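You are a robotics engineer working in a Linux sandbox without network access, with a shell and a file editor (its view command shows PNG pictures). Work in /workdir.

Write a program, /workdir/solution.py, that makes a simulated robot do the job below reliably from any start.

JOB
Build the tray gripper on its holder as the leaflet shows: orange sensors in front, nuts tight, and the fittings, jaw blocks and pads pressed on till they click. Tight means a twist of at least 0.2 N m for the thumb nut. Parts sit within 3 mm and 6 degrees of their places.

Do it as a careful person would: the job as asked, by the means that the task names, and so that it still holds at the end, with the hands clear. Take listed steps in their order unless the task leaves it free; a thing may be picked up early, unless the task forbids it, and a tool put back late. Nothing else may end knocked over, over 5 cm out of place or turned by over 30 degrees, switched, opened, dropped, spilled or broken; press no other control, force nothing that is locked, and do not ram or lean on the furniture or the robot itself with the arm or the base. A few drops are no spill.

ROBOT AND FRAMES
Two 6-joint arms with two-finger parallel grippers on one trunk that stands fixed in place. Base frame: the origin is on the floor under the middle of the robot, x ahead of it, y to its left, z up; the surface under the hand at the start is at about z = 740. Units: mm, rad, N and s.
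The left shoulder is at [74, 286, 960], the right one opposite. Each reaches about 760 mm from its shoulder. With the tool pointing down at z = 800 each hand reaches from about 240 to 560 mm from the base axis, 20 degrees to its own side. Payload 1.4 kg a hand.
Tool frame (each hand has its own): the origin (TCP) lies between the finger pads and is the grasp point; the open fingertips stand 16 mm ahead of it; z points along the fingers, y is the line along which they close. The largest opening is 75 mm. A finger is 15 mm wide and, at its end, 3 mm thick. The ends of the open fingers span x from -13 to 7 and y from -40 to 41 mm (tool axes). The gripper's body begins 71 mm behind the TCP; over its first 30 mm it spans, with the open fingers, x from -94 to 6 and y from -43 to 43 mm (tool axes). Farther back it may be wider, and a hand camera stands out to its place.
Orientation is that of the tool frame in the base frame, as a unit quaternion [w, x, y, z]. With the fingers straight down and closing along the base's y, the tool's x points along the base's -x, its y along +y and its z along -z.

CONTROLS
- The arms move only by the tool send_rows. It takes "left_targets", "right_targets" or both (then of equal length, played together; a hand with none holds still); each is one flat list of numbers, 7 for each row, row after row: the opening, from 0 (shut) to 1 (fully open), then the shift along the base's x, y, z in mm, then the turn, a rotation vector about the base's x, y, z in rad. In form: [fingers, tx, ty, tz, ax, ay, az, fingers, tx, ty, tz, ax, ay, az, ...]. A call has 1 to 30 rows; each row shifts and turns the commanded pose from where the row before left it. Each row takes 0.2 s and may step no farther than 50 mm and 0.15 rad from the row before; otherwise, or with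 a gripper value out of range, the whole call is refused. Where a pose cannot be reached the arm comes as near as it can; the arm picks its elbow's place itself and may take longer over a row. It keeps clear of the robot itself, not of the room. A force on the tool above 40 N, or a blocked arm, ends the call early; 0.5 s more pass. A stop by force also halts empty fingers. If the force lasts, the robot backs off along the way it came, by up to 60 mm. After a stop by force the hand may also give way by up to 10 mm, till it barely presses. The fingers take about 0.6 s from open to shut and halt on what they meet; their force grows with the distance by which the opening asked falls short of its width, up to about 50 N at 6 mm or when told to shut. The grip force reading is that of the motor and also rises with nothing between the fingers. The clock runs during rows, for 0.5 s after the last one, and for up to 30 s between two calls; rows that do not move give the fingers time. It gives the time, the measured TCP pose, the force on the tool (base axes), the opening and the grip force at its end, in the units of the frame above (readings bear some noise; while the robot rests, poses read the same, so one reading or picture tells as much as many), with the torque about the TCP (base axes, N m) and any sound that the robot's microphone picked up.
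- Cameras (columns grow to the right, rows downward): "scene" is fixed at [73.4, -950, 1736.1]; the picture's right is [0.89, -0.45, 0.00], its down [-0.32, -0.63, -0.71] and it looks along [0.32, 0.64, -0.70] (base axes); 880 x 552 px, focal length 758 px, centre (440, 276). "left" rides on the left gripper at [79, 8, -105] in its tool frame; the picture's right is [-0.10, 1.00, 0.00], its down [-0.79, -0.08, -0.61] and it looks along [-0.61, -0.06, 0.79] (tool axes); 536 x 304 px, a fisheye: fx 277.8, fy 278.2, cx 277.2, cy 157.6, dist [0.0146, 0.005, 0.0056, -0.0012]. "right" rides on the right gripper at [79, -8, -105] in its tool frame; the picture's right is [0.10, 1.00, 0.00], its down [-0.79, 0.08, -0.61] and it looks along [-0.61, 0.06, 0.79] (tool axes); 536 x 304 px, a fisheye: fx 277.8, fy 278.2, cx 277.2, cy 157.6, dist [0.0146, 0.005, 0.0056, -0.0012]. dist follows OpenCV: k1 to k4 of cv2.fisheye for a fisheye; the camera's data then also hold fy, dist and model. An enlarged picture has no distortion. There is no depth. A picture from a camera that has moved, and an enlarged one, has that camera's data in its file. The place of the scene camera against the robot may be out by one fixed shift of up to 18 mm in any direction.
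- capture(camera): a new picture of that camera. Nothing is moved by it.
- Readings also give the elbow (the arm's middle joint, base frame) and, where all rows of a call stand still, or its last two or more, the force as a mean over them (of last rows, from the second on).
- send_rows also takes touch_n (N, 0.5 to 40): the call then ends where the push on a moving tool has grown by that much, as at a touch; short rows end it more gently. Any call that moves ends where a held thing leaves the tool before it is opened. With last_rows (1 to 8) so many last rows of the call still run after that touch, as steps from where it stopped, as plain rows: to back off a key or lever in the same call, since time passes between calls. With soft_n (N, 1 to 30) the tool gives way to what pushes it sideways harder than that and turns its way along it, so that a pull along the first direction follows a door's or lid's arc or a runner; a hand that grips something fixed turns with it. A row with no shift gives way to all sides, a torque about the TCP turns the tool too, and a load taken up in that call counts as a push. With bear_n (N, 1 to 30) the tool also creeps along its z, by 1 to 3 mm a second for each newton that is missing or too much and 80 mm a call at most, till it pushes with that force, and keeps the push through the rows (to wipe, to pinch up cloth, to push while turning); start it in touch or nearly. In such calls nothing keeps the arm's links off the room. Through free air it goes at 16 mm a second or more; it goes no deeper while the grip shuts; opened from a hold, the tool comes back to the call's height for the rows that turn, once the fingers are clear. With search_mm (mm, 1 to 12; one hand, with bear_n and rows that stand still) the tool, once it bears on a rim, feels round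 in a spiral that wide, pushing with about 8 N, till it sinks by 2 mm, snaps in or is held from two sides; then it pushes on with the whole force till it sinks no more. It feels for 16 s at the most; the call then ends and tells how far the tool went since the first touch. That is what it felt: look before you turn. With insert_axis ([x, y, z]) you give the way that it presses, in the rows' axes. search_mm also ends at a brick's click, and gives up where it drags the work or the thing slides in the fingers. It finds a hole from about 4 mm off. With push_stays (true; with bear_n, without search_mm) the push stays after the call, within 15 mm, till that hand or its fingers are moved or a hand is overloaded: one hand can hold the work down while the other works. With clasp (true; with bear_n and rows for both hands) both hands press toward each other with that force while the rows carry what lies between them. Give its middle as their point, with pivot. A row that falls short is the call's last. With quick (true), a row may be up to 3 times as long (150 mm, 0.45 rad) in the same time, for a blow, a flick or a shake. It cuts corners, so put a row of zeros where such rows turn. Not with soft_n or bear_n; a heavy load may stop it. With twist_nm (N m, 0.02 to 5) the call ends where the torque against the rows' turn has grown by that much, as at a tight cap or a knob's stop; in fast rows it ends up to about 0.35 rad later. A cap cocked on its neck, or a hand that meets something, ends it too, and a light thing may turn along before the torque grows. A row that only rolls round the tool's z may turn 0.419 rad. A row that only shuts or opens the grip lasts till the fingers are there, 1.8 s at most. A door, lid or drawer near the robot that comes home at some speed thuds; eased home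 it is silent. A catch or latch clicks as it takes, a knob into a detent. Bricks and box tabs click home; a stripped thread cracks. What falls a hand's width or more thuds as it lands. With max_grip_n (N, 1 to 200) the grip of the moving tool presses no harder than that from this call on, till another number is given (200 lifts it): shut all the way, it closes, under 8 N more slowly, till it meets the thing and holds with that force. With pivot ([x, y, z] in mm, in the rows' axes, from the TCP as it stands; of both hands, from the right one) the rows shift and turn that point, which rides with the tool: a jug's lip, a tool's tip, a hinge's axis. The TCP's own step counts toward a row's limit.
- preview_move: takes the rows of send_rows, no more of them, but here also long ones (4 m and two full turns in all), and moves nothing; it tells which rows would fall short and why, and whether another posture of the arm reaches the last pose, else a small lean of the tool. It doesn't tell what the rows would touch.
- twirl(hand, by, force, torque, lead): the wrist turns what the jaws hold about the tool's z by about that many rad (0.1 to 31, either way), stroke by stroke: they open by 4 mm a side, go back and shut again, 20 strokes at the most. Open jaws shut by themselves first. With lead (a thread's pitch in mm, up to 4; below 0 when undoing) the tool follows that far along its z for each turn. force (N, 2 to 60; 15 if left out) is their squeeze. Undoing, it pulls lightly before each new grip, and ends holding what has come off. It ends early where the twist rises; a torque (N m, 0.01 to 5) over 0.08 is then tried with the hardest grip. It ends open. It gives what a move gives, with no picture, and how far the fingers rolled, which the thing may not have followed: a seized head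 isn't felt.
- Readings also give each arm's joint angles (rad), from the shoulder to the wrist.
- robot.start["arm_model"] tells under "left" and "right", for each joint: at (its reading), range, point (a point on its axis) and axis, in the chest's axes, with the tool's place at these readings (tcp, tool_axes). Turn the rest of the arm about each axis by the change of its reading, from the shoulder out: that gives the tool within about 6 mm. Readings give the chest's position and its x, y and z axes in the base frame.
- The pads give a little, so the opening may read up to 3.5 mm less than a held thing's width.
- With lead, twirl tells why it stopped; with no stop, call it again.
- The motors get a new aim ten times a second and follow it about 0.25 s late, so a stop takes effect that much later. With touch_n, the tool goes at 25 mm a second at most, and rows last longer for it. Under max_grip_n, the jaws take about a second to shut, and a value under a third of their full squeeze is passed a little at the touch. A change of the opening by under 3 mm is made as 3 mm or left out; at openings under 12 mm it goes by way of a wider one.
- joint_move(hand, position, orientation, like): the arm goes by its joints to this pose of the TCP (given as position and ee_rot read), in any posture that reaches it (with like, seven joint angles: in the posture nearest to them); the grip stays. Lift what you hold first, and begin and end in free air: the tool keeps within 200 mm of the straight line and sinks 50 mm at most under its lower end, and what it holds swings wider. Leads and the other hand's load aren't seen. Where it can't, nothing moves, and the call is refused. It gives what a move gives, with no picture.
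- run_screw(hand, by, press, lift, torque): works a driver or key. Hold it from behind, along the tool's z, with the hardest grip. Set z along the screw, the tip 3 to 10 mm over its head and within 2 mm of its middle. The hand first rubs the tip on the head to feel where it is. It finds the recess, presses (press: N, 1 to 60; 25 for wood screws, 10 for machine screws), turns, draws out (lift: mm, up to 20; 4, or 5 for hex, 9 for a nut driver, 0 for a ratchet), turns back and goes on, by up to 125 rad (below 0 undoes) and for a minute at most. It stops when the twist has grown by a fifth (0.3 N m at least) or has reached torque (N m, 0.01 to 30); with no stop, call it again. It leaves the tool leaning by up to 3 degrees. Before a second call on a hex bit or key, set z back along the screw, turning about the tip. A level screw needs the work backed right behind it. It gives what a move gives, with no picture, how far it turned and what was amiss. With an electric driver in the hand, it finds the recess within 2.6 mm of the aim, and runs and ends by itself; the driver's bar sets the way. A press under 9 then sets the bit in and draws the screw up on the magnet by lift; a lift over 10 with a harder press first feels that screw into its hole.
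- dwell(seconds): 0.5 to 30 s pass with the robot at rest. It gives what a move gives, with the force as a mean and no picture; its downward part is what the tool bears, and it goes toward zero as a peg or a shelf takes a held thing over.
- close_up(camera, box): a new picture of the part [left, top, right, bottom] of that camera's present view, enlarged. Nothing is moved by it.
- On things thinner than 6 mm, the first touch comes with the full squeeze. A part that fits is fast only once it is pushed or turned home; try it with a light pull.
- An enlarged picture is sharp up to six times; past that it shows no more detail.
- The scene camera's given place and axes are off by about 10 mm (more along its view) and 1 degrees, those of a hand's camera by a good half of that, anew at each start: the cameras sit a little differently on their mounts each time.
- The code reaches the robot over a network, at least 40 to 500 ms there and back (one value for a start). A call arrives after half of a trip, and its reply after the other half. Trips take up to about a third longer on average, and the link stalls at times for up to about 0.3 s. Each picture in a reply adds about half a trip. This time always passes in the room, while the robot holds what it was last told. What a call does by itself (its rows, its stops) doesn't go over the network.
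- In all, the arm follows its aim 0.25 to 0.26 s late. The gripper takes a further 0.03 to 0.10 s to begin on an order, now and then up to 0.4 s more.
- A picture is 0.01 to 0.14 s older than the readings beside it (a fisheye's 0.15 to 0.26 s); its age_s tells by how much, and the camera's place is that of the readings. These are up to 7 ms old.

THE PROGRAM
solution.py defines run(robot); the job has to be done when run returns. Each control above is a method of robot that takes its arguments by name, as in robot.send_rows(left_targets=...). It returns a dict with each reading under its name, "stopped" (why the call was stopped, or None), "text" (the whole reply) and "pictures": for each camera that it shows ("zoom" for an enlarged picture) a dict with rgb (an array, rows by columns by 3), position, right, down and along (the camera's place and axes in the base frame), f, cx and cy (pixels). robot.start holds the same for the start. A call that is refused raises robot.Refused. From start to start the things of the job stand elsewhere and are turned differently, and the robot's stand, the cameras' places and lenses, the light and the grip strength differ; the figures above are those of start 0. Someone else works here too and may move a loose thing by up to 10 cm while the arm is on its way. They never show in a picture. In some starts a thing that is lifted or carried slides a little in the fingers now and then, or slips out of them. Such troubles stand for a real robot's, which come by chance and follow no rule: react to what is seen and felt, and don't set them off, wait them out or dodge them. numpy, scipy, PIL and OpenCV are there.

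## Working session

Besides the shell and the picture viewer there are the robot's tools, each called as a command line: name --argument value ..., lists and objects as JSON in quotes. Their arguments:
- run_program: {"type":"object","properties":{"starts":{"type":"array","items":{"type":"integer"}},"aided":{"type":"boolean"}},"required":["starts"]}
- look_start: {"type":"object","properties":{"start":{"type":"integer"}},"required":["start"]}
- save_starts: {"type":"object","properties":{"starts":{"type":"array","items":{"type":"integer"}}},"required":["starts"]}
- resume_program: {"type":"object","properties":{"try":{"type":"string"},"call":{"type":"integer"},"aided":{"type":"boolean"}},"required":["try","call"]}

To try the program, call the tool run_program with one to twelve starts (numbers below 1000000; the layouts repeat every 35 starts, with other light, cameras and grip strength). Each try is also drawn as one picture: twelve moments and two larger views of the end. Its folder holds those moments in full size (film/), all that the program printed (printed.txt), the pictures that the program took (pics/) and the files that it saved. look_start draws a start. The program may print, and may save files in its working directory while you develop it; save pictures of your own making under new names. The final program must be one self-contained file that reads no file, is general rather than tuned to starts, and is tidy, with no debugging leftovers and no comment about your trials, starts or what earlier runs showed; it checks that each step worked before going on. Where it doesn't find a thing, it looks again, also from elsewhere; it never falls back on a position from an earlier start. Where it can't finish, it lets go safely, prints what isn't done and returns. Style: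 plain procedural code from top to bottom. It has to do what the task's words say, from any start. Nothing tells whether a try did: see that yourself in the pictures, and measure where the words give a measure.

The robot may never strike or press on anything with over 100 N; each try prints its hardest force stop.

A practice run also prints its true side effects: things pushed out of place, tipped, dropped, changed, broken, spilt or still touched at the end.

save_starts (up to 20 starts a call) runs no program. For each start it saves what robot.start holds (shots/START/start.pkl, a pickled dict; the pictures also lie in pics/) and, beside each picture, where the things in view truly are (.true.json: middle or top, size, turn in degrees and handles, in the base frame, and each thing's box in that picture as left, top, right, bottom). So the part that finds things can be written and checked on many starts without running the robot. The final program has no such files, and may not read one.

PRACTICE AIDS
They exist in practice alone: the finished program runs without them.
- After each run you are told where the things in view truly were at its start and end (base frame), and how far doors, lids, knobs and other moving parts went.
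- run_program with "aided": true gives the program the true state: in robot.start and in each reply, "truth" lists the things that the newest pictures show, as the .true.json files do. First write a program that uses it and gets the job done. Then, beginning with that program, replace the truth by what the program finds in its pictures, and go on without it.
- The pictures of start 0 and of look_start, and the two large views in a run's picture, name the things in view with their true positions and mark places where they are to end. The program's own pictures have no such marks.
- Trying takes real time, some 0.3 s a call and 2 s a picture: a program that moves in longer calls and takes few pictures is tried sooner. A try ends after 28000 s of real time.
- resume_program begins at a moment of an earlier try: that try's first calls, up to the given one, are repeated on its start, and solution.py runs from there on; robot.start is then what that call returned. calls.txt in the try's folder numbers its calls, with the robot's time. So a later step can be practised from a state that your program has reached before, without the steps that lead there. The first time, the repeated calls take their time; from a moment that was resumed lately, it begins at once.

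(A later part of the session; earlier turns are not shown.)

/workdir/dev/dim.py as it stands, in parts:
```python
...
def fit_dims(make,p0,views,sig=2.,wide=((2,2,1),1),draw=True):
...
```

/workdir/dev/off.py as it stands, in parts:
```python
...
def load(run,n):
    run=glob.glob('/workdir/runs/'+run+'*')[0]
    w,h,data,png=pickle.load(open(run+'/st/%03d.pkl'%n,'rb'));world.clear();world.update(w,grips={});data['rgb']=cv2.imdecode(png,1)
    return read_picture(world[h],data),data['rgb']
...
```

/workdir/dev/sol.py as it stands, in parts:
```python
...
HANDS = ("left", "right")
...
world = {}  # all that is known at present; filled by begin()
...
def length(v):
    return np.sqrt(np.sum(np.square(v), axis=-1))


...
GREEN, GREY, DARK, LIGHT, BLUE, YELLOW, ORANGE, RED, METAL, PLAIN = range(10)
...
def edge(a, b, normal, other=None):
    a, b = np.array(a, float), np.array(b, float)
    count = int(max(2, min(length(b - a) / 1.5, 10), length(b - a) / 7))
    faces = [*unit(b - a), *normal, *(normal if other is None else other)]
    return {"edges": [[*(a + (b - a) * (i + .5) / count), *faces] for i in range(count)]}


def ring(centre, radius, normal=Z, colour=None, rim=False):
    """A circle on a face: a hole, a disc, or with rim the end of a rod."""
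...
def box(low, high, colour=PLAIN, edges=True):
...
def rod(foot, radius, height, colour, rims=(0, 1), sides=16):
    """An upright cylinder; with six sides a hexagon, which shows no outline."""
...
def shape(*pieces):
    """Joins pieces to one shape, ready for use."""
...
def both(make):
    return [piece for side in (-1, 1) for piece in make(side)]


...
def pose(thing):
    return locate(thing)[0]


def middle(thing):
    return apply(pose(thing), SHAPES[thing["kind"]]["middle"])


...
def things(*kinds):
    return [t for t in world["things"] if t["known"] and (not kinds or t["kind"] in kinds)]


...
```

```bash
cd /workdir; cat dev/hook.py; echo -----; cat dev/e1.py; echo ----; cat dev/e2.py; echo ---; cat /tmp/p1.py; echo ---; cat dev/off.py; cat dev/dim.py; cat /tmp/d1.py; cat dev/lg.sh; cat dev/ed.py
```

```text
# ---- dev hook
import os,pickle,time,json,traceback,sys
NAMES={'adapter plate':'adapter','gripper head':'head','dowel pin':'dowel','finger plate':'plate','lock pin':'pin','tray sensor':'sensor','rubber buffer':'buffer','thumb nut':'nut','air fitting':'fitting','jaw block':'jaw','finger pad':'pad'}
np.set_printoptions(precision=2,suppress=True,linewidth=200)
D=dict(calls=0,t0=time.time(),pic=None,key=None,truth={},clock=0,depth=0,n=0)
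_log=open('log.txt','w',buffering=1)
def L(*a): print(f"{time.time()-D['t0']:6.1f} c{D['calls']}"+' '*(1+D['depth']),*a,file=_log)
def _key(r): return 'k%.1f_%d_%d'%(r['clock'],sum(r['left_position'])*10,sum(r['right_position'])*10)
def _nearest(r):
    import glob
    fs=sorted(glob.glob('/workdir/snaps/k*.pkl'),key=os.path.getmtime)[::-1];best=None
    for f in fs:
        c,a,b=map(float,os.path.basename(f)[1:-4].split('_'))
        if abs(a-sum(r['left_position'])*10)<60 and abs(b-sum(r['right_position'])*10)<60:
            w=pickle.load(open(f,'rb'));d=sum(length(w[h]['read'][:3,3]-r[h+'_position']) for h in HANDS)+abs(c-r['clock'])/100
            if best is None or d<best[0]: best=(d,f,w)
    L('RESUME',best[:2]);return best[2]
def overlay(pic,rgb):
    im=cv2.convertScaleAbs(np.asarray(rgb)[...,::-1].copy(),alpha=1.25)
    for t in things()+[pic['arm']]:
        body=pic['hand'] if t['kind']=='hand' else SHAPES[t['kind']]
        C=relation(t,pic['arm']['camera'])[0]
        if not inside(pic,project(pic,apply(C,body['edges'][::3,:3]))).any(): continue
        p,d,_=in_view(pic,body,C,bodies(but=[t]))
        col=(0,0,255) if t.get('seen')==pic['no'] else (0,255,255)
        for a in project(pic,apply(C,p)): cv2.circle(im,tuple(int(v) for v in a*16),14,col,-1,cv2.LINE_AA,4)
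    return im
def flush():
    if D['pic'] is not None:
        pic,rgb,n=D['pic'];D['pic']=None;os.makedirs('ov',exist_ok=True)
        cv2.imwrite('ov/%03d.jpg'%n,overlay(pic,rgb),[1,88])
def desc(T): return f"{T[:3,3].round(1)} yaw{np.arctan2(T[1,0],T[0,0])/DEG:.1f} tilt{np.arccos(np.clip(T[2,2],-1,1))/DEG:.1f}"
class Rob:
    def __init__(s,r): s.r=r;s.start=r.start;s.Refused=r.Refused
    def __getattr__(s,name):
        def f(**k):
            flush();r=getattr(s.r,name)(**k);D['calls']+=1
            for t in r.get('truth') or []: D['truth'].setdefault(NAMES.get(t['name'],t['name']),{})[tuple(t.get('centre',()))]=t
            D['last']=r
            if 'clock' in r:
                D['key']=_key(r);D['keycall']=D['calls'];D['clock']=r['clock']
                h=k.get('hand') or ('left' if 'left_targets' in k else 'right');rows=np.reshape(k.get(h+'_targets',np.zeros(7)),(-1,7))
                opt={a:(np.round(b,2).tolist() if isinstance(b,list) else b) for a,b in k.items() if 'targets' not in a}
                known=('left','right','clock','chest','stopped','text','pictures','truth')
                extra={a:b for a,b in r.items() if not a.startswith(known)}
                L(name[:5],h[0],f"n{len(rows)} o{rows[0,0]*75:.0f}",rows[:,1:4].sum(0).round(1),opt or '','->',f"t{r['clock']:.1f}",r[h+'_position'],'F',r[h+'_force'],'T',r[h+'_torque'],'gap',r[h+'_finger_gap'],r[h+'_gripper_force'],(r['stopped'] or '').replace('; the commanded pose is now the measured one',' [reset]').replace("the force on the tool changed by as much as was asked; the commanded pose now lies on the row's line, as far along as the tool got",'TOUCH').replace('stopped in ','').replace(' (right hand)','').replace(' (left hand)',''),extra or '')
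                tx=[l for l in r['text'].split('\n') if l.strip() and not l.startswith(('left','right','clock','chest','stopped'))]
                tx+=[l for l in r['text'].split('\n') if 'since the first' in l and l not in tx]
                if tx: L('   TEXT',' | '.join(tx)[:700])
            elif 'heard' in r['text']: L('   TEXT',r['text'][:300])
            return r
        return f
_rp=read_picture
def read_picture(arm,data):
    flush();pic=_rp(arm,data);D['n']+=1;D['pic']=(pic,data['rgb'],D['n']);pic['no']=world['pictures'];L('PIC',D['n'],arm['name'][0],'fish' if 'dist' in pic else 'zoom f%.0f'%pic['f'][0])
    if os.path.exists('/workdir/dev/KEEP'):
        os.makedirs('st',exist_ok=True);pickle.dump((_state(),arm['name'],{k:v for k,v in data.items() if k!='rgb'},cv2.imencode('.png',np.asarray(data['rgb']))[1]),open('st/%03d.pkl'%D['n'],'wb'))
    return pic
_tf=try_fit
def try_fit(pic,thing,*extra):
    f=_tf(pic,thing,*extra)
    if f:
        C=relation(thing,pic['arm']['camera'])[0];m=SHAPES[thing['kind']]['middle'];d=pose(pic['arm']['camera'])[:3,:3]@(apply(f['C'],m)-apply(C,m))
        L('   fit',thing['kind'],('wide' if extra[0]==thing['at'] else 'wobble') if extra else '',f"n{f['count']} e{f['edges']:.2f} c{f['colours']:.2f} s{f['surprise']:.1f}",d.round(1),f"{length(turn_vector(C[:3,:3].T@f['C'][:3,:3]))/DEG:.1f}deg")
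    return f
def _state():
    w={k:v for k,v in world.items() if k not in('robot','grips')};w['P']=w['P'].copy();return w
def _short(a):
    if isinstance(a,dict): return a.get('name') or a.get('kind') or ('leg' if 'grip' in a else 'pic')
    if isinstance(a,np.ndarray): return desc(a) if a.shape==(4,4) else a.round(2) if a.size<7 else 'arr'
    return round(a,2) if isinstance(a,float) else a if isinstance(a,(int,str,bool,type(None),np.bool_)) else type(a).__name__
def trace(name,snap=False,after=None):
    g=globals()
    if name not in g: return
    f=g[name]
    def w(*a,**k):
        if snap and D['key']:
            os.makedirs('/workdir/snaps',exist_ok=True);pickle.dump(_state(),open(f"/workdir/snaps/{D['key']}.pkl",'wb'));L('SNAP call',D['keycall'])
        L('>',name,*[_short(x) for x in a]);D['depth']+=1
        try: r=f(*a,**k)
        finally: D['depth']-=1
        L('<',name,_short(r),after(r,*a) if after else '');return r
    g[name]=w
trace('settle',after=lambda r,p,t,f:f"{desc(pose(t))} mid {middle(t).round(1)} n{f['count']} e{f['edges']:.2f} c{f['colours']:.2f} sc{f['scale']:.2f}")
for _n in('survey','travel','take','set_down','install','tighten','press_home','twist_home','put_away','enter','bring','press_on_top','check_load','find_again'): trace(_n)
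trace('push_in',after=lambda r,arm,step,f:desc(inverse(seat_of(step))@pose(arm['holds'])) if arm['holds'] else '')
trace('seated',after=lambda r,arm,t,step,spin:desc(inverse(seat_of(step))@pose(t)))
trace('look_at_seat',after=lambda r,arm,t,step,d:desc(inverse(seat_of(step))@pose(t)))
trace('fit_part',True)
trace('plan',after=lambda r,t,*a:f"{middle(t).round()} "+(f"cost{r['cost']:.1f} {r['arm']['name']} w{r['width']} final{r['final']} {desc(r['target'])}" if r else ''))
def report():
    for t in things():
        tr=D['truth'].get(t['kind']);m=middle(t)
        if tr:
            c=min(tr,key=lambda c:length(m-c));L('TRUTH',t['kind'],desc(pose(t)),'err',(m-c).round(1),'true',c,tr[c].get('yaw'),tr[c].get('tilt'))
        else: L('EST',t['kind'],desc(pose(t)))
    L('missing',missing());print('missing',missing())
def main(): build()
def run(robot):
    rob=Rob(robot)
    try:
        if robot.start.get('clock',0)>0:
            world.clear();world.update(_nearest(robot.start),robot=rob,grips={});note(robot.start);D['key']=_key(robot.start);D['keycall']=0
        else: begin(rob)
        main()
    except Exception: L(traceback.format_exc());print(traceback.format_exc()[-900:])
    flush();report();print('real %.0f s, clock %.0f, calls %d, pics %d'%(time.time()-D['t0'],D['clock'],D['calls'],D['n']))
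-----
SKIP=('dowel','nut','fitting','buffer')
def main():
    world['steps']=[s for s in world['steps'] if s['kind'] not in SKIP]
    build()
_fp=fit_part
def fit_part(step):
    D['tries']=0
    return _fp(step)
_tk=take
def take(*a):
    D['tries']+=1
    if D['tries']>5: raise Exception('too many tries')
    return _tk(*a)
----
def main():
    survey()
    os.makedirs('/workdir/surv',exist_ok=True);pickle.dump(_state(),open('/workdir/surv/%s.pkl'%os.getcwd().split('start')[-1],'wb'))
    if not os.getcwd().endswith(('start3','start4')): return
    H=things('holder')[0];arm=world['right'];rows=[]
    T=pose(H)@shift((0,-42,80))@about(Y,150*DEG)
    travel(arm,T@shift(-42*Z),30);look_at(arm,apply(pose(H),[[0,-42,80],[0,0,40]]));T=pose(H)@shift((0,-42,80))@about(Y,150*DEG)
    glide(arm,T);set_jaws(arm,0);cmd=arm['read'].copy();rob=world['robot'];at=np.zeros(6)
    for off in [np.zeros(6)]+[s*np.eye(6)[i]*(7 if i<3 else .05) for i in range(6) for s in (1,-1)]+[np.zeros(6)]:
        r=rob.send_rows(right_targets=[0,*map(float,(off-at)/2)]*2+[0.]*21);at=off;note(r)
        rows.append((frame(turn(off[3:])@cmd[:3,:3],cmd[:3,3]+off[:3]),arm['read'].copy(),np.r_[r['right_force'],r['right_torque']],r['right_joint angles']))
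    pickle.dump(rows,open('stiff.pkl','wb'));set_jaws(arm,30);back_off(arm)
---
import sys;sys.path.insert(0,'/workdir/dev')
from off import *
def snapload(k):
    w=pickle.load(open(glob.glob('/workdir/snaps/k'+k+'*')[0],'rb'));world.clear();world.update(w,grips={})
def tdesc(T): return f"t{np.degrees(np.arccos(np.clip(-T[2,2],-1,1)))*(1 if T[2,0]<=0.01 else -1):.0f}s{np.degrees(np.arcsin(np.clip(abs(T[2,1]),0,1))):.0f}"
def why(t,T,way):
    g=grips_of(t['kind']);obs=[b for b in things() if b is not t]
    tools=(T@spins_of(t['kind'])@g['frames'][:,None]);gaps=np.broadcast_to(opening_for(g['widths'])[:,None],tools.shape[:2]).ravel();tools=tools.reshape(-1,4,4)
    for h in HANDS:
        c=posture_costs(h,tools,way,bias_of(world[h]));ok=np.flatnonzero(np.isfinite(c))
        table=clearance(*balls_at(h,tools[ok],gaps[ok]),[],8);print(h,'reach',len(ok),'table ok',(table>1).sum(),'bias',bias_of(world[h])/DEG)
        for i in ok[np.argsort(-table)[:6]]:
            r={b['kind']+str(middle(b)[:2].round()):round(float(robot_clearance(h,np.array([tools[i],tools[i]@shift(-BACK_OFF*Z)]),gaps[i],[(SHAPES[b['kind']],pose(b))],8).min()),1) for b in obs}
            tb=float(robot_clearance(h,tools[i][None],gaps[i],[],8)[0])
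            print('  ',tdesc(tools[i]),tools[i][:3,3].round(),'table %.1f'%tb,{k:v for k,v in r.items() if v<min(tb,8)-.1})
if __name__=='__main__':
    snapload('47.8');t=things('adapter')[0];why(t,pose(t),30*Z)
    snapload('702.9');t=[t for t in things('pad') if not t['done']][0];print(desc(pose(t)));why(t,pose(t),30*Z)
    s=[s for s in world['steps'] if s['part'] is None][0];why(t,seat_of(s),way_to(s))
---
# offline: load the state saved at a picture.  from off import *; pic,rgb=load('007_start0',14)
import sys,glob,pickle,os,time
sys.path.insert(0,'/workdir/dev')
import sol
from sol import *
from mont import mont
np.set_printoptions(precision=2,suppress=True,linewidth=200)
def desc(T): return f"{T[:3,3].round(1)} yaw{np.arctan2(T[1,0],T[0,0])/DEG:.1f} tilt{np.arccos(np.clip(T[2,2],-1,1))/DEG:.1f}"
def load(run,n):
    run=glob.glob('/workdir/runs/'+run+'*')[0]
    w,h,data,png=pickle.load(open(run+'/st/%03d.pkl'%n,'rb'));world.clear();world.update(w,grips={});data['rgb']=cv2.imdecode(png,1)
    return read_picture(world[h],data),data['rgb']
def overlay(pic,rgb,k=1,extra=(),only=None,gain=1.25):
    im=cv2.resize(cv2.convertScaleAbs(np.asarray(rgb)[...,::-1].copy(),alpha=gain),None,fx=k,fy=k,interpolation=cv2.INTER_CUBIC)
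    L=[(pic['hand'] if t['kind']=='hand' else SHAPES[t['kind']],relation(t,pic['arm']['camera'])[0],bodies(but=[t]),(0,0,255) if t.get('seen')==world['pictures'] else (0,255,255)) for t in (things()+[pic['arm']] if only is None else only)]
    for body,C,bl,col in L+[(b,C,[],(255,0,255)) for b,C in extra]:
        p,d,_=in_view(pic,body,C,bl)
        for a in project(pic,apply(C,p)): cv2.circle(im,tuple(int(v) for v in ((a+.5)*k-.5)*16),14+4*k,col,-1,cv2.LINE_AA,4)
    return im
def fd(f): return None if not f else f"n{f['count']} e{f['edges']:.2f} c{f['colours']:.2f} s{f['surprise']:.1f} "+(f"pin{f['pinned']} m{f['merit']:.2f}" if 'merit' in f else '')
def show(ims,cols,size,labels=None): mont(ims,cols,size,'/workdir/tmp/a.png',labels)
# bundle-adjust shape dimensions on saved pictures: fit_dims(make,p0,[(run,n,kind,idx)...])
from off import *
from scipy.optimize import least_squares
def fit_dims(make,p0,views,sig=2.,wide=((2,2,1),1),draw=True):
    V=[];p=np.array(p0,float)
    for run,n,kind,i in views:
        pic,rgb=load(run,n);take_bearings(pic);t=things(kind)[i];C=relation(t,pic['arm']['camera'])[0]
        f=match(pic,make(p),C,play(t,*wide),bodies(but=[t]))
        if f: V.append(dict(pic=pic,rgb=rgb,C=f['C'],w=dict(world),bl=bodies(but=[t]),cov=play(t,*wide),C0=C))
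    for width in (6,4,3,2,1.5,1):
        rows=[];
        for vi,v in enumerate(V):
            world.clear();world.update(v['w']);pic=v['pic'];b=make(p);eye=inverse(v['C'])[:3,3]
            allp,alld=outline(b,eye);pts,d,_=in_view(pic,b,v['C'],v['bl'])
            idx=[np.argmin(length(allp-q)+length(alld-e)) for q,e in zip(pts,d)]
            px,nrm,mv=image_edges(pic,v['C'],pts,d);off,st=edge_peaks(pic,px,nrm,np.ceil(2.5*width))
            ch=(st/(1+(off/width)**2)).argmax(1);r=np.arange(len(pts));o=off[r,ch];w=(st[r,ch]>0)/(1+(o/width)**2)
            J=np.zeros((len(pts),len(p)+6*len(V)));J[:,len(p)+6*vi:len(p)+6*vi+6]=np.einsum('ni,nij->nj',nrm,mv)
            for k in range(len(p)):
                q=p.copy();q[k]+=1e-3;a2=outline(make(q),eye)[0]
                if len(a2)==len(allp): J[:,k]=((project(pic,apply(v['C'],a2[idx]))-px)*nrm).sum(1)/1e-3
            rows.append((J*w[:,None],o*w));v['res']=np.median(np.abs(o))
        J=np.vstack([a for a,_ in rows]);o=np.concatenate([a for _,a in rows]);A=J.T@J;g=J.T@o
        A[:len(p),:len(p)]+=np.eye(len(p))/sig**2;g[:len(p)]-=(p-p0)/sig**2
        for vi,v in enumerate(V):
            s=slice(len(p)+6*vi,len(p)+6*vi+6);Pi=np.linalg.inv(v['cov']+1e-8*np.eye(6));A[s,s]+=Pi;g[s]-=Pi@untwist(inverse(v['C0'])@v['C'])
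        x=np.linalg.solve(A,g);p=p+x[:len(p)]
        for vi,v in enumerate(V): v['C']=v['C']@twist(x[len(p)+6*vi:len(p)+6*vi+6])
    print('dims',p,'+-',np.sqrt(np.diag(np.linalg.inv(A))[:len(p)]),'res',[round(v['res'],2) for v in V])
    ims=[]
    for v in V: world.clear();world.update(v['w']);ims.append(overlay(v['pic'],v['rgb'],1,[(make(p),v['C'])],[]))
    if draw: show(ims,4,480)
    return p
import sys;sys.path.insert(0,'/workdir/dev')
from dim import *
def make(p):
    z0,rs,z1,z2,rb,z3,rt=p
    return shape(rod((0,0,z0),rs,z1-z0,METAL,(0,)),rod((0,0,z1),rb,1.0,PLAIN,(0,)),rod((0,0,z2),rb,z3-z2,DARK),rod((0,0,z3),rt,33-z3,DARK,(1,),6),face(33*Z,0,5,Z,DARK))
def idx(run,n,kind):
    pic,rgb=load(run,n);ts=things(kind)
    return int(np.argmin([0 if t['on'] is not None and t['on']['kind']=='hand' else length(middle(t)-pose(pic['arm'])[:3,3]) for t in ts]))
views=[('015',n,'buffer',idx('015',n,'buffer')) for n in (25,26,27,31,32,33,34,35)]
fit_dims(make,[1.2,3.9,13,14.6,8,30,5.5],views,wide=((1,1,1),(1.5,1.5,0)))
#!/bin/bash
# dev/lg.sh RUN [from-call to-call]  : compact log
f=$(ls -d /workdir/runs/$1*|head -1)/log.txt
awk -v a=${2:-0} -v b=${3:-99999} '{c=substr($2,2)+0; if(c>=a&&c<=b)print}' $f | grep -v -E "TRUTH|EST |travel True|> travel|> plan|> settle" | sed 's/ \+/ /g; s/\[ /[/g' | cut -c1-${W:-240}
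def sub(f,a,b):
    f='/workdir/src/'+f if '/' not in f else f
    s=open(f).read();assert s.count(a)==1,(f,s.count(a),a);open(f,'w').write(s.replace(a,b))
def func(f,name,new):
    "replace a top-level function"
    import re
    f='/workdir/src/'+f if '/' not in f else f
    s=open(f).read();m=re.search(r'^def '+name+r'\(.*?(?=^\S|\Z)',s,re.S|re.M);assert m,name
    m=re.search(r'^def '+name+r'\([^\n]*\n(?:(?:[ \t][^\n]*)?\n)*',s,re.M)
    open(f,'w').write(s[:m.start()]+(new.strip('\n')+'\n\n\n' if new.strip() else '')+s[m.end():])
```

View /workdir/tmp/a.png

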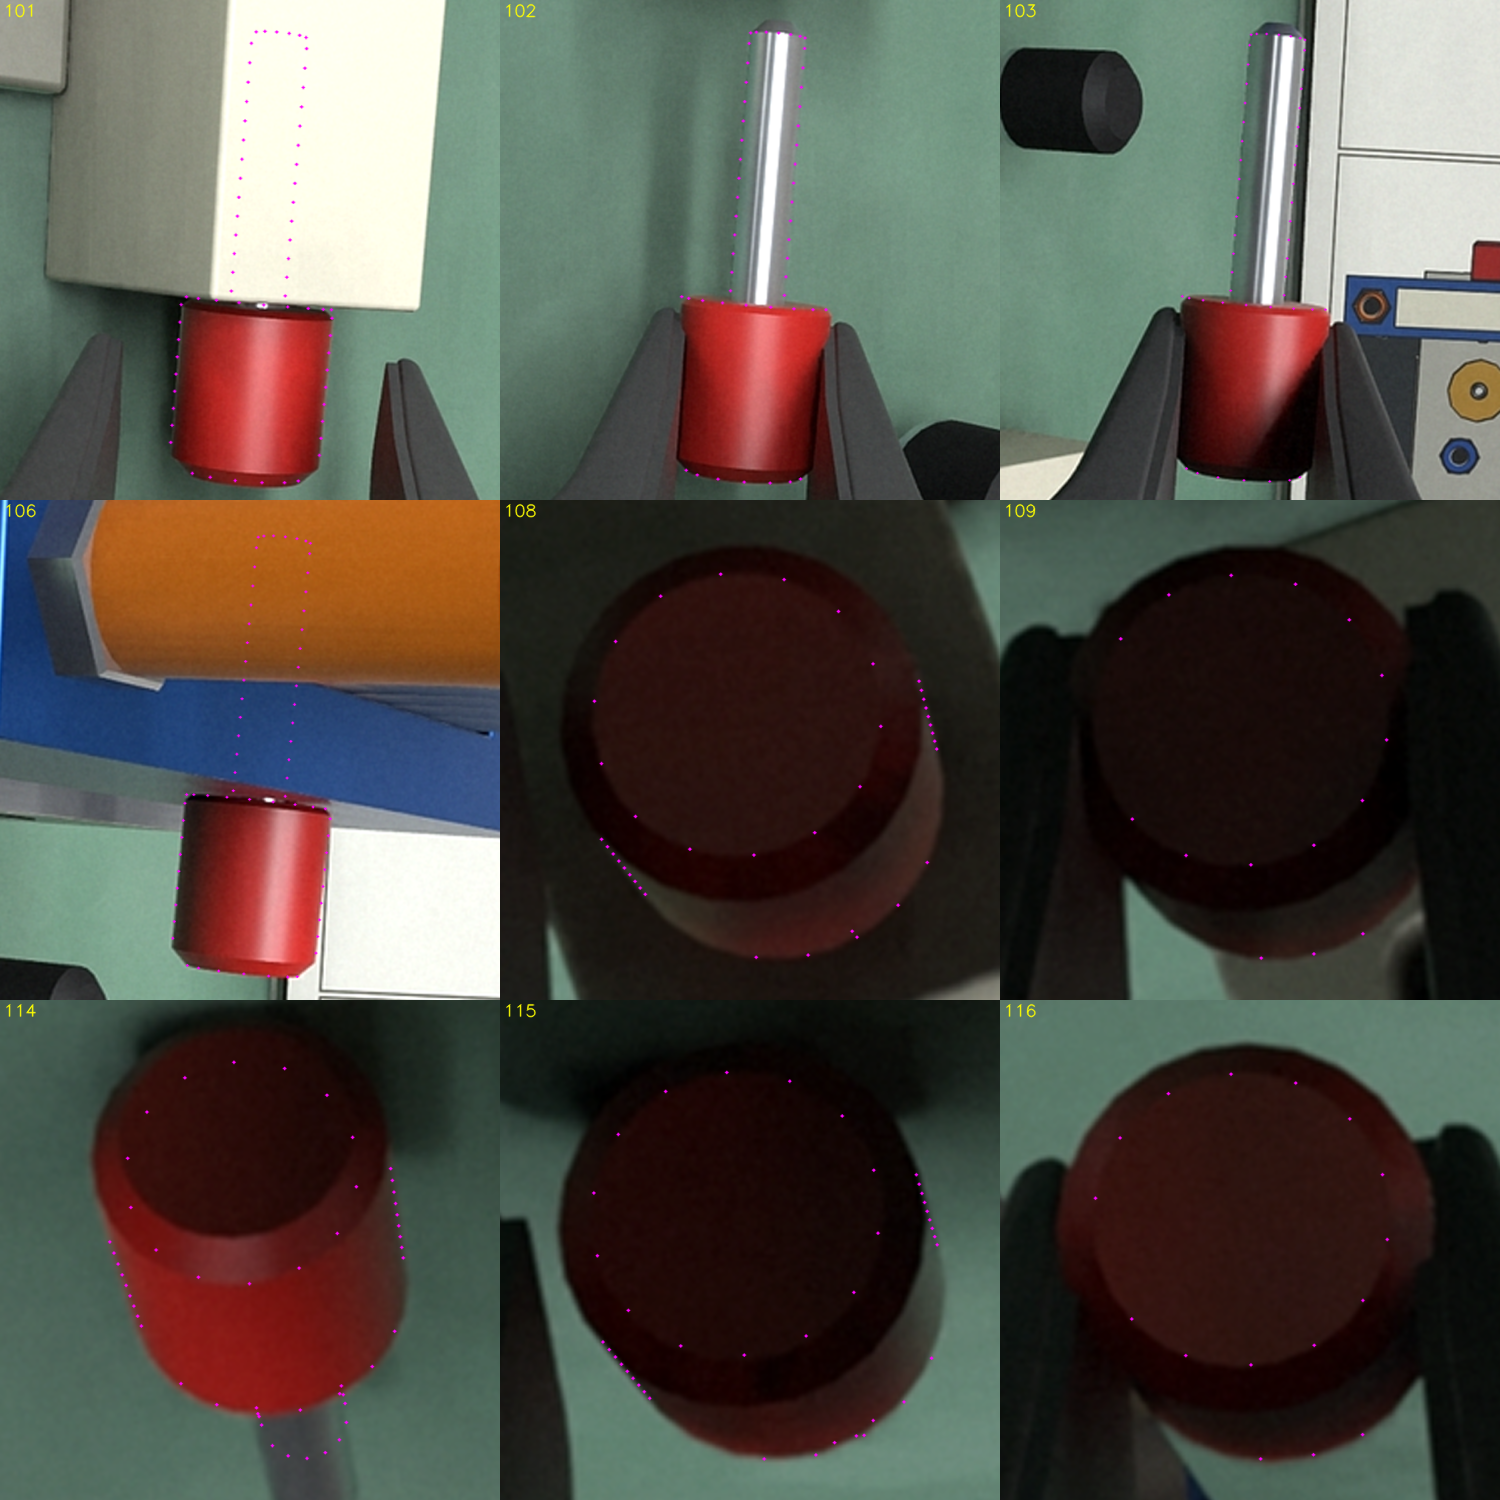

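```bash
cd /workdir; ls runs/ | tail -12; W=190 dev/lg.sh 017_start1 | awk '/PIC 107 /,/PIC 126 /' | grep -v -E "fit (hand|holder|head|rack|stand|block|plate|sensor|adapter|buffer|nut|dowel|pad)" | cut -c1-170 | head -90
```

```text
016_start0
017_start1
017_start2
018_start10
018_start11
018_start3
018_start4
018_start5
018_start6
018_start7
018_start8
018_start9
 629.0 c277 PIC 107 l zoom f990
 629.1 c277 fit pin n40 e0.85 c1.00 s2.1 [-0.1 0.2 0.1] 1.7deg
 629.1 c277 fit pin wide n40 e0.95 c1.00 s1.6 [-0. 1.4 0.5] 1.7deg
 631.0 c278 send_ l n6 o24 [3.5 -30.1 -28.1] -> t492.7 [482.1, -205.6, 783.7] F [-1.5, 1.9, 0.1] T [-0.01, -0.03, 0.03] gap 24.4 0.0 
 632.5 c279 PIC 108 l zoom f1006
 632.6 c279 fit pin n37 e0.97 c1.00 s0.5 [-0.3 0.7 0.4] 0.5deg
 633.9 c280 send_ l n2 o24 [-2.9 -2.9 -0.7] -> t494.7 [480.4, -208.9, 784.3] F [-0.5, 1.5, 0.7] T [0.01, -0.03, 0.0] gap 24.4 0.1 
 634.8 c281 send_ l n2 o24 [0.2 0.5 -1.2] -> t495.9 [479.8, -207.5, 781.9] F [0.7, -0.2, -0.2] T [0.0, -0.01, -0.03] gap 24.4 0.0 
 636.4 c282 send_ l n1 o0 [0. 0. 0.] -> t497.2 [480.0, -208.0, 781.8] F [0.4, -1.4, 1.4] T [0.04, 0.02, -0.01] gap 12.4 50.9 
 638.4 c283 send_ l n4 o0 [-0.3 37.5 -1.4] -> t498.9 [478.5, -170.4, 777.4] F [0.4, -1.3, -0.1] T [0.05, 0.0, 0.02] gap 12.4 50.9 
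 638.4 c283 > check_load left [479.82 -162.8 769.35] left
 640.1 c284 PIC 109 l zoom f999
 640.1 c284 fit pin n15 e0.93 c0.94 s7.9 [-0.5 0.1 1.1] 0.4deg
 640.1 c284 < check_load True 
 640.1 c284 < take True 
 640.1 c284 > install left pin
 640.1 c284 > bring left pin
 640.5 c284 < travel False 
 640.5 c284 > check_load left [[468.76 188.98 856.51]
 [492.68 189.48 832.44]] left
 643.1 c285 PIC 110 l zoom f305
 643.2 c285 fit fitting n36 e0.86 c1.00 s0.6 [-0.1 0.3 -0.1] 0.1deg
 643.2 c285 fit fitting n36 e0.92 c1.00 s1.4 [-0.1 0.2 -0.1] 0.5deg
 643.2 c285 fit pin n16 e0.62 c1.00 s0.4 [-0. 0.1 -0. ] 0.5deg
 643.2 c285 fit pin wide n13 e0.62 c1.00 s0.9 [0.3 2.9 -1.3] 4.7deg
 643.3 c285 fit pin wide n16 e0.75 c1.00 s1.9 [-0.2 5.9 0.6] 1.1deg
 643.3 c285 < check_load True 
 643.7 c285 < travel False 
 643.7 c285 > check_load left [[468.8 188.96 856.51]
 [492.73 189.47 832.45]] left
 646.0 c286 PIC 111 l zoom f304
 646.1 c286 fit fitting n36 e0.83 c1.00 s0.6 [-0. 0.1 -0.1] 0.1deg
 646.1 c286 fit fitting n36 e0.94 c1.00 s1.1 [-0. 0.1 -0.1] 0.4deg
 646.1 c286 fit pin n17 e0.71 c1.00 s0.2 [0. -0. -0.1] 0.5deg
 646.1 c286 fit pin wide n14 e0.71 c1.00 s0.9 [0.3 2.7 -1.3] 4.5deg
 646.1 c286 fit pin wide n14 e0.79 c1.00 s1.1 [0.5 4.7 -1.9] 7.3deg
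 646.2 c286 < check_load True 
 646.6 c286 < travel False 
 646.6 c286 > check_load left [[468.8 188.96 856.51]
 [492.73 189.47 832.44]] left
 649.1 c287 PIC 112 l zoom f304
 649.2 c287 fit fitting n36 e0.89 c1.00 s0.5 [-0. 0.1 -0.1] 0.1deg
 649.2 c287 fit fitting n36 e0.94 c1.00 s0.8 [-0. 0.1 -0.1] 0.3deg
 649.3 c287 fit pin n16 e0.69 c1.00 s0.1 [0. 0.1 -0.1] 0.5deg
 649.3 c287 fit pin wide n14 e0.71 c1.00 s0.9 [0.3 2.6 -1.3] 4.4deg
 649.3 c287 fit pin wide n14 e0.71 c1.00 s0.9 [0.5 4.2 -1.9] 6.9deg
 649.3 c287 < check_load True 
 649.3 c287 < bring None 
 649.3 c287 < install False 
 649.3 c287 > put_away left
 649.4 c287 > set_down left [290. -236.2 742.6] yaw-90.0 tilt80.0
 652.7 c288 send_ l n10 o0 [-192.8 -29.9 19. ] -> t506.4 [286.0, -200.0, 800.9] F [0.3, 0.1, 1.1] T [0.03, -0.01, -0.03] gap 12.4 50.8 
 653.9 c289 send_ l n3 o0 [0.7 -0.2 -6.3] -> t507.9 [287.0, -200.4, 794.0] F [-0.7, 0.1, 0.1] T [0.02, 0.03, 0.0] gap 12.4 50.8 
 653.9 c289 > check_load left [290. -236.19 742.55] left
 655.4 c290 PIC 113 l zoom f1001
 655.4 c290 fit pin n15 e1.00 c1.00 s0.3 [-0.1 0.2 -0. ] 0.4deg
 655.4 c290 < check_load True 
 656.9 c291 send_ l n3 o0 [-1.6 0.5 -25.1] -> t510.0 [285.4, -199.4, 768.7] F [0.4, 1.2, 0.3] T [-0.01, 0.0, -0.05] gap 12.4 51.0 
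 658.1 c292 send_ l n4 o0 [0. 0. -9.] {'touch_n': 4} -> t511.5 [286.1, -199.9, 767.5] F [0.5, -0.2, 1.1] T [0.0, -0.01, -0.03] gap 12.4 51.0 row 3: TOUCH 
 658.8 c293 send_ l n1 o24 [0. 0. 0.] -> t512.5 [285.5, -200.2, 766.9] F [-0.9, 0.5, 0.7] T [-0.01, 0.0, -0.02] gap 24.4 0.2 
 659.8 c294 send_ l n5 o24 [-0.1 24.9 33.6] -> t514.4 [285.2, -175.6, 799.0] F [0.3, -1.2, -0.1] T [-0.02, -0.03, 0.01] gap 24.4 0.0 
 659.8 c294 < set_down True 
 659.8 c294 < put_away True 
 659.9 c294 < plan leg [289. -216. 746.] cost8.9 left w14 finalTrue [481.3 164.2 844.5] yaw-178.8 tilt90.0
 659.9 c294 > take pin leg
 661.0 c295 send_ l n3 o24 [2.1 0.3 1.7] -> t516.0 [286.7, -175.4, 801.1] F [-0.2, 0.1, 0.4] T [-0.02, 0.0, 0.01] gap 24.4 0.1 
 662.5 c296 PIC 114 l zoom f992
 662.5 c296 fit pin n50 e0.52 c0.90 s0.8 [0.7 1.6 0.2] 0.3deg
 662.5 c296 fit pin wide n61 e0.87 c1.00 s11.8 [1. -0.7 3.1] 11.3deg
 663.6 c297 send_ l n4 o24 [-1. 1.1 -12.8] -> t518.3 [286.9, -173.3, 787.6] F [-0.1, -0.8, -0.6] T [0.01, -0.04, 0.0] gap 24.4 0.0 
 664.7 c298 send_ l n5 o24 [0.9 -23.9 -21. ] -> t520.2 [287.8, -196.6, 768.4] F [-0.8, 1.3, -0.2] T [0.02, -0.03, -0.01] gap 24.4 0.0 
 666.1 c299 PIC 115 l zoom f1003
 666.2 c299 fit pin n40 e0.85 c1.00 s7.8 [-0.8 1.8 2.1] 0.3deg
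 666.2 c299 fit pin wide n40 e0.85 c1.00 s2.7 [-0.8 2.1 2.2] 0.3deg
 667.1 c300 send_ l n2 o24 [-3.8 -1.3 -1.5] -> t522.2 [283.6, -199.0, 767.6] F [-0.1, -0.3, 0.8] T [0.02, 0.01, -0.01] gap 24.4 0.0 
 668.3 c301 send_ l n2 o24 [2. 0.9 -1.2] -> t523.4 [285.6, -199.1, 766.6] F [-0.6, 1.2, 0.9] T [-0.02, 0.06, -0.01] gap 24.4 0.1 
 669.3 c302 send_ l n1 o0 [0. 0. 0.] -> t524.8 [285.8, -198.9, 766.7] F [0.2, 0.3, -0.2] T [0.0, 0.01, -0.02] gap 12.5 50.7 
 670.5 c303 send_ l n3 o0 [-0.1 0.1 29.7] -> t526.2 [284.6, -198.0, 793.9] F [0.4, -1.0, -0.4] T [-0.04, 0.0, 0.0] gap 12.5 51.1 
 670.5 c303 > check_load left [286.43 -192.56 787.63] left
 672.0 c304 PIC 116 l zoom f998
 672.1 c304 fit pin n17 e1.00 c1.00 s8.9 [-0.3 1.2 1.3] 0.7deg
 672.1 c304 < check_load True 
 672.1 c304 < take True 
 672.1 c304 > install left pin
 672.1 c304 > bring left pin
 677.3 c305 send_ l n20 o0 [187.1 452.8 64.2] -> t532.0 [471.6, 254.2, 858.0] F [0.0, 0.1, 1.2] T [0.0, -0.01, 0.0] gap 12.5 51.0 
 677.3 c305 > check_load left [[468.87 188.89 856.51]
 [492.8 189.4 832.44]] left
 678.8 c306 PIC 117 l zoom f1007
 678.9 c306 fit jaw n42 e0.86 c1.00 s1.9 [-0.2 -0.2 -0. ] 0.3deg
```

```bash
cd /workdir; W=190 dev/lg.sh 017_start1 | grep -E "PIC|fit_part|> (take|install|set_down)|fit (sensor|plate|pad)" | awk '/PIC/{p=$4 $5 $7; next} {print p, $0}' | cut -d' ' -f1,4-9 | awk '{if($2==">"||$2=="<")printf "\n%s %s: ",$3,$4; else if($4!="wide") printf "%s:%s/%s ",$1,substr($3,1,2),$5}' | tail -n +12 | cut -c1-330
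```

```text
(no output)
```

```bash
cd /workdir; cat > dev/pics.py <<'E'
# which pictures fitted a kind, by phase:  python3 dev/pics.py RUN kind
import sys,glob,re
f=glob.glob('/workdir/runs/'+sys.argv[1]+'*')[0]+'/log.txt';out='';pic=None;last=None
for l in open(f):
    w=l.split()
    if len(w)<4: continue
    if w[2]=='PIC': pic=w[3]+w[4]
    if w[2]=='>' and w[3] in('take','install','set_down','seated'): ph=w[3];out+='|'+ph[:4]+' ' if sys.argv[2] in l else ''
    if w[2]=='fit' and w[3]==sys.argv[2] and w[4][0]=='n' and (pic!=last): out+=f"{pic}:{w[4][1:]}/{w[5][1:]} ";last=pic
print(out)
E
for k in sensor plate pad; do python3 dev/pics.py 017_start1 $k | sed 's/^[^|]*|/|/' | cut -c1-700; done; python3 dev/pics.py 015 fitting | cut -c1-600;  python3 dev/pics.py 014 fitting | cut -c1-600; cat dev/z.py
```

```text
|take 72r:29/0.93 73r:71/0.90 74r:49/0.86 |inst 75r:49/0.88 76l:37/0.81 |seat 78r:70/0.71 |take 79l:71/0.56 80l:71/0.80 81l:53/0.68 |inst 82l:55/0.82 83r:71/0.70 |seat 85l:71/0.56 90l:46/0.87 92r:43/0.33 98l:40/0.42 99l:58/0.36 106r:71/0.68 131l:16/0.94 136l:42/0.81 
|take 86r:112/0.75 87r:112/0.84 88r:108/0.83 |inst 89r:27/0.85 90l:25/0.76 |seat 92r:38/0.79 |take 93l:40/0.82 94l:24/0.88 95l:26/0.88 |inst 96l:26/0.92 97r:107/0.81 |seat 99l:36/0.67 104l:96/0.86 105r:14/1.00 106r:21/0.81 118r:112/0.96 119l:15/0.80 121r:112/0.94 122l:16/1.00 123l:30/0.70 124l:74/0.93 125l:26/0.88 126l:22/0.95 129r:112/0.90 131l:43/0.84 136l:106/0.85 
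|take 132r:70/0.81 133r:70/0.77 134r:57/0.81 |inst 135r:57/0.82 136l:66/0.97 |seat 138r:70/0.91 
|take 1r:58/0.98 2r:22/1.00 |inst 3r:53/0.89 4l:32/0.81 |seat 6r:58/0.91 |take 7r:59/0.92 8r:59/0.90 |inst 9r:57/0.89 10l:26/0.69 11r:58/0.98 |seat 12r:58/0.91 16r:39/0.82 21l:59/0.95 22r:60/0.85 23l:59/1.00 24l:58/0.93 34r:61/0.75 
|take 15r:58/0.98 16r:23/1.00 |inst 17r:58/0.69 18l:25/0.92 19r:55/0.87 20r:53/0.79 21l:24/0.92 
# python3 dev/z.py RUN "pics" kind [cols size]: enlarged crops round the thing of that kind nearest the working hand, refitted
import sys
from off import *
run,ns,kind=sys.argv[1],eval(sys.argv[2]),sys.argv[3];ims=[]
def nearest(kind):
    held=[world[h]['holds'] for h in HANDS if world[h]['holds'] and world[h]['holds']['kind']==kind]
    return held[0] if held else min(things(kind),key=lambda t:min(length(middle(t)-pose(world[h])[:3,3]) for h in HANDS))
for n in ns:
    pic,rgb=load(run,n);observe_fingers(pic);t=nearest(kind);take_bearings(pic,[t])
    f=try_fit(pic,t,t['at'],play(t,1,1));print(n,fd(f))
    C=f['C'] if f else relation(t,pic['arm']['camera'])[0];px=project(pic,apply(C,SHAPES[kind]['corners']));c=(px.min(0)+px.max(0))/2;r=(px.max(0)-px.min(0)).max()/2+12;k=max(1,int(420/r))
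    im=overlay(pic,rgb,k,[(SHAPES[kind],C)],[]);im=cv2.copyMakeBorder(im,900,900,900,900,0);c=(c*k).astype(int)+900;r=int(r*k)
    ims.append(im[c[1]-r:c[1]+r,c[0]-r:c[0]+r])
show(ims,int(sys.argv[4]) if len(sys.argv)>4 else 3,int(sys.argv[5]) if len(sys.argv)>5 else 600,ns)
```

```bash
cd /workdir/dev; rm -f ../tmp/a.png; python3 z.py 017_start1 "[73,74,78,79,81,83]" sensor 3 520
```

```text
73 n71 e0.83 c0.69 s2.8 
74 n48 e0.92 c0.73 s0.5 
78 n70 e0.80 c1.00 s2.6 
79 n71 e0.89 c0.94 s6.4 
81 n53 e0.81 c1.00 s2.2 
83 n37 e0.89 c0.83 s6.5 
```

View /workdir/tmp/a.png

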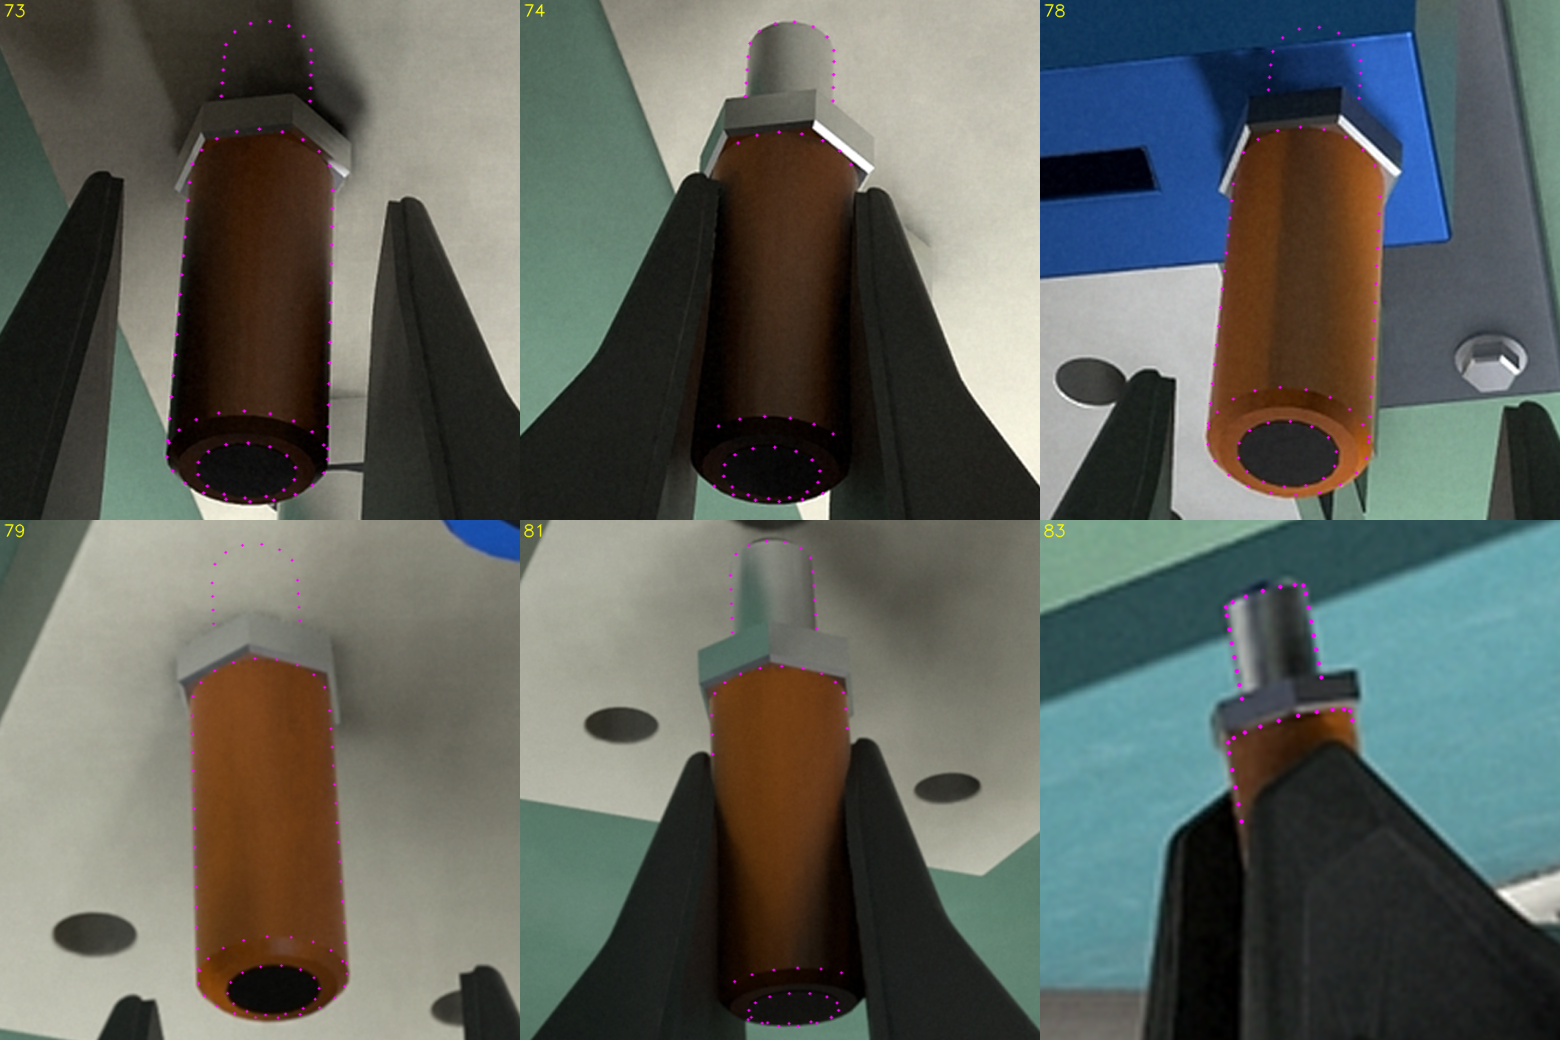

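```bash
cd /workdir/dev; cat > /tmp/d2.py <<'E'
import sys;sys.path.insert(0,'/workdir/dev')
from dim import *
def idx(run,n,kind):
    pic,rgb=load(run,n);ts=things(kind)
    return int(np.argmin([0 if t['on'] is not None and t['on']['kind']=='hand' else min(length(middle(t)-pose(world[h])[:3,3]) for h in HANDS) for t in ts]))
def V(run,ns,kind): return [(run,n,kind,idx(run,n,kind)) for n in ns]
def sensor(p):
    z0,z1,rb,z2,rt,z3,rd=p
    return shape(rod((0,0,z0),4,13-z0,METAL,(0,)),rod((0,0,13),8.1,z1-13,PLAIN,(),6),rod((0,0,z1),rb,z2-z1,ORANGE),ring(z3*Z,rt),ring(47.3*Z,rd,Z,DARK))
fit_dims(sensor,[1.2,17,6.2,45.6,4.9,47,3.8],V('017_start1',(72,73,74,75,76,78,79,80,81,82,83,85),'sensor'),sig=1,wide=((1,1,1),(1.5,1.5,0)),draw=False)
def pin(p):
    z0,rs,z1,z2,rb,rt=p
    return shape(rod((0,0,z0),rs,25-z0,METAL,(0,)),rod((0,0,z1),rb,z2-z1,RED),rod((0,0,z2),rt,41-z2,RED,(1,),6))
fit_dims(pin,[1.2,2.5,25.3,39.4,7,5.5],V('017_start1',(100,101,102,103,104,106,108,109,114,115,116,117,118),'pin'),sig=1,wide=((1,1,1),(1.5,1.5,0)),draw=False)
def pad(p):
    a,b,h,c,d=p
    return shape(box((-a,-b,0),(a,b,h),LIGHT),*both(lambda s:[edge((-c,d*s,0),(c,d*s,0),-Z)]))
fit_dims(pad,[37,8,18.8,32,2.3],V('017_start1',(132,133,134,135,136,138),'pad'),sig=1,wide=((1,1,1),1.5))
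E
rm -f ../tmp/a.png; python3 /tmp/d2.py; grep -E "TRUTH (sensor|pin|pad|plate|jaw|head|holder)" ../runs/017_start1/log.txt | cut -c1-170
```

```text
dims [ 0.98 16.92  6.39 46.34  5.33 47.22  3.96] +- [0.15 0.09 0.02 0.03 0.03 0.03 0.02] res [np.float64(0.14), np.float64(0.2), np.float64(0.32), np.float64(0.37), np.float64(0.34), np.float64(0.26), np.float64(0.23), np.float64(0.43), np.float64(0.6), np.float64(0.55), np.float64(0.43), np.float64(0.25)]
dims [ 1.7   2.48 25.43 39.55  7.03  5.55] +- [0.15 0.03 0.06 0.05 0.02 0.02] res [np.float64(0.2), np.float64(0.21), np.float64(0.62), np.float64(0.46), np.float64(0.35), np.float64(0.34), np.float64(0.15), np.float64(0.14), np.float64(0.79), np.float64(0.18), np.float64(0.2), np.float64(0.2), np.float64(0.32)]
dims [37.16  8.04 18.45 32.    2.3 ] +- [0.2  0.03 0.07 1.   1.  ] res [np.float64(0.15), np.float64(0.22), np.float64(0.16), np.float64(0.22), np.float64(0.11), np.float64(0.11)]
 990.1 c382  TRUTH head [480.6 102.1 790.5] yaw-0.0 tilt0.2 err [-0.4  1.2  0.5] true (481.0, 101.0, 810.0) -90.0 0
 990.1 c382  TRUTH jaw [480.8 177.  822.6] yaw1.1 tilt0.4 err [-0.1  1.1  0.6] true (481.0, 176.0, 838.0) -89.0 0
 990.1 c382  TRUTH jaw [480.5  27.2 822.7] yaw-0.2 tilt0.3 err [  -0.4 -146.9    0.7] true (481.0, 174.0, 838.0) -90.0 0
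 990.1 c382  TRUTH sensor [434.3 176.5 843. ] yaw1.1 tilt1.9 err [-0.1  2.2  1. ] true (434.0, 175.0, 865.0) -89.0 0
 990.1 c382  TRUTH sensor [433.9  27.4 841.8] yaw-0.2 tilt0.9 err [-0.2  1.  -0.1] true (434.0, 26.0, 865.0) -90.0 0
 990.1 c382  TRUTH plate [481.  177.4 834.3] yaw1.4 tilt0.4 err [0.1 2.  0.3] true (481.0, 175.0, 889.0) -90.0 0
 990.1 c382  TRUTH plate [480.3  27.4 834.7] yaw-0.4 tilt1.1 err [0.4 0.3 0.7] true (480.0, 26.0, 889.0) -90.0 0
 990.1 c382  TRUTH pin [480.6  39.9 844.8] yaw-0.2 tilt90.5 err [-0.4  1.4  0.6] true (481.0, 18.0, 844.0) 3.0 92
 990.1 c382  TRUTH pin [481.1 164.4 844.5] yaw2.3 tilt91.3 err [-0.7  0.9  0.1] true (481.0, 184.0, 844.0) 177.0 92
 990.1 c382  TRUTH pad [480.6  25.5 934.6] yaw0.1 tilt0.8 err [ 0.7 -0.4  0. ] true (480.0, 26.0, 944.0) 89.0 2
 990.1 c382  TRUTH pad [ 625.7 -282.3  739.8] yaw74.7 tilt0.1 err [ 52.7 -97.3   0.2] true (573.0, -185.0, 749.0) 104.0 0
```

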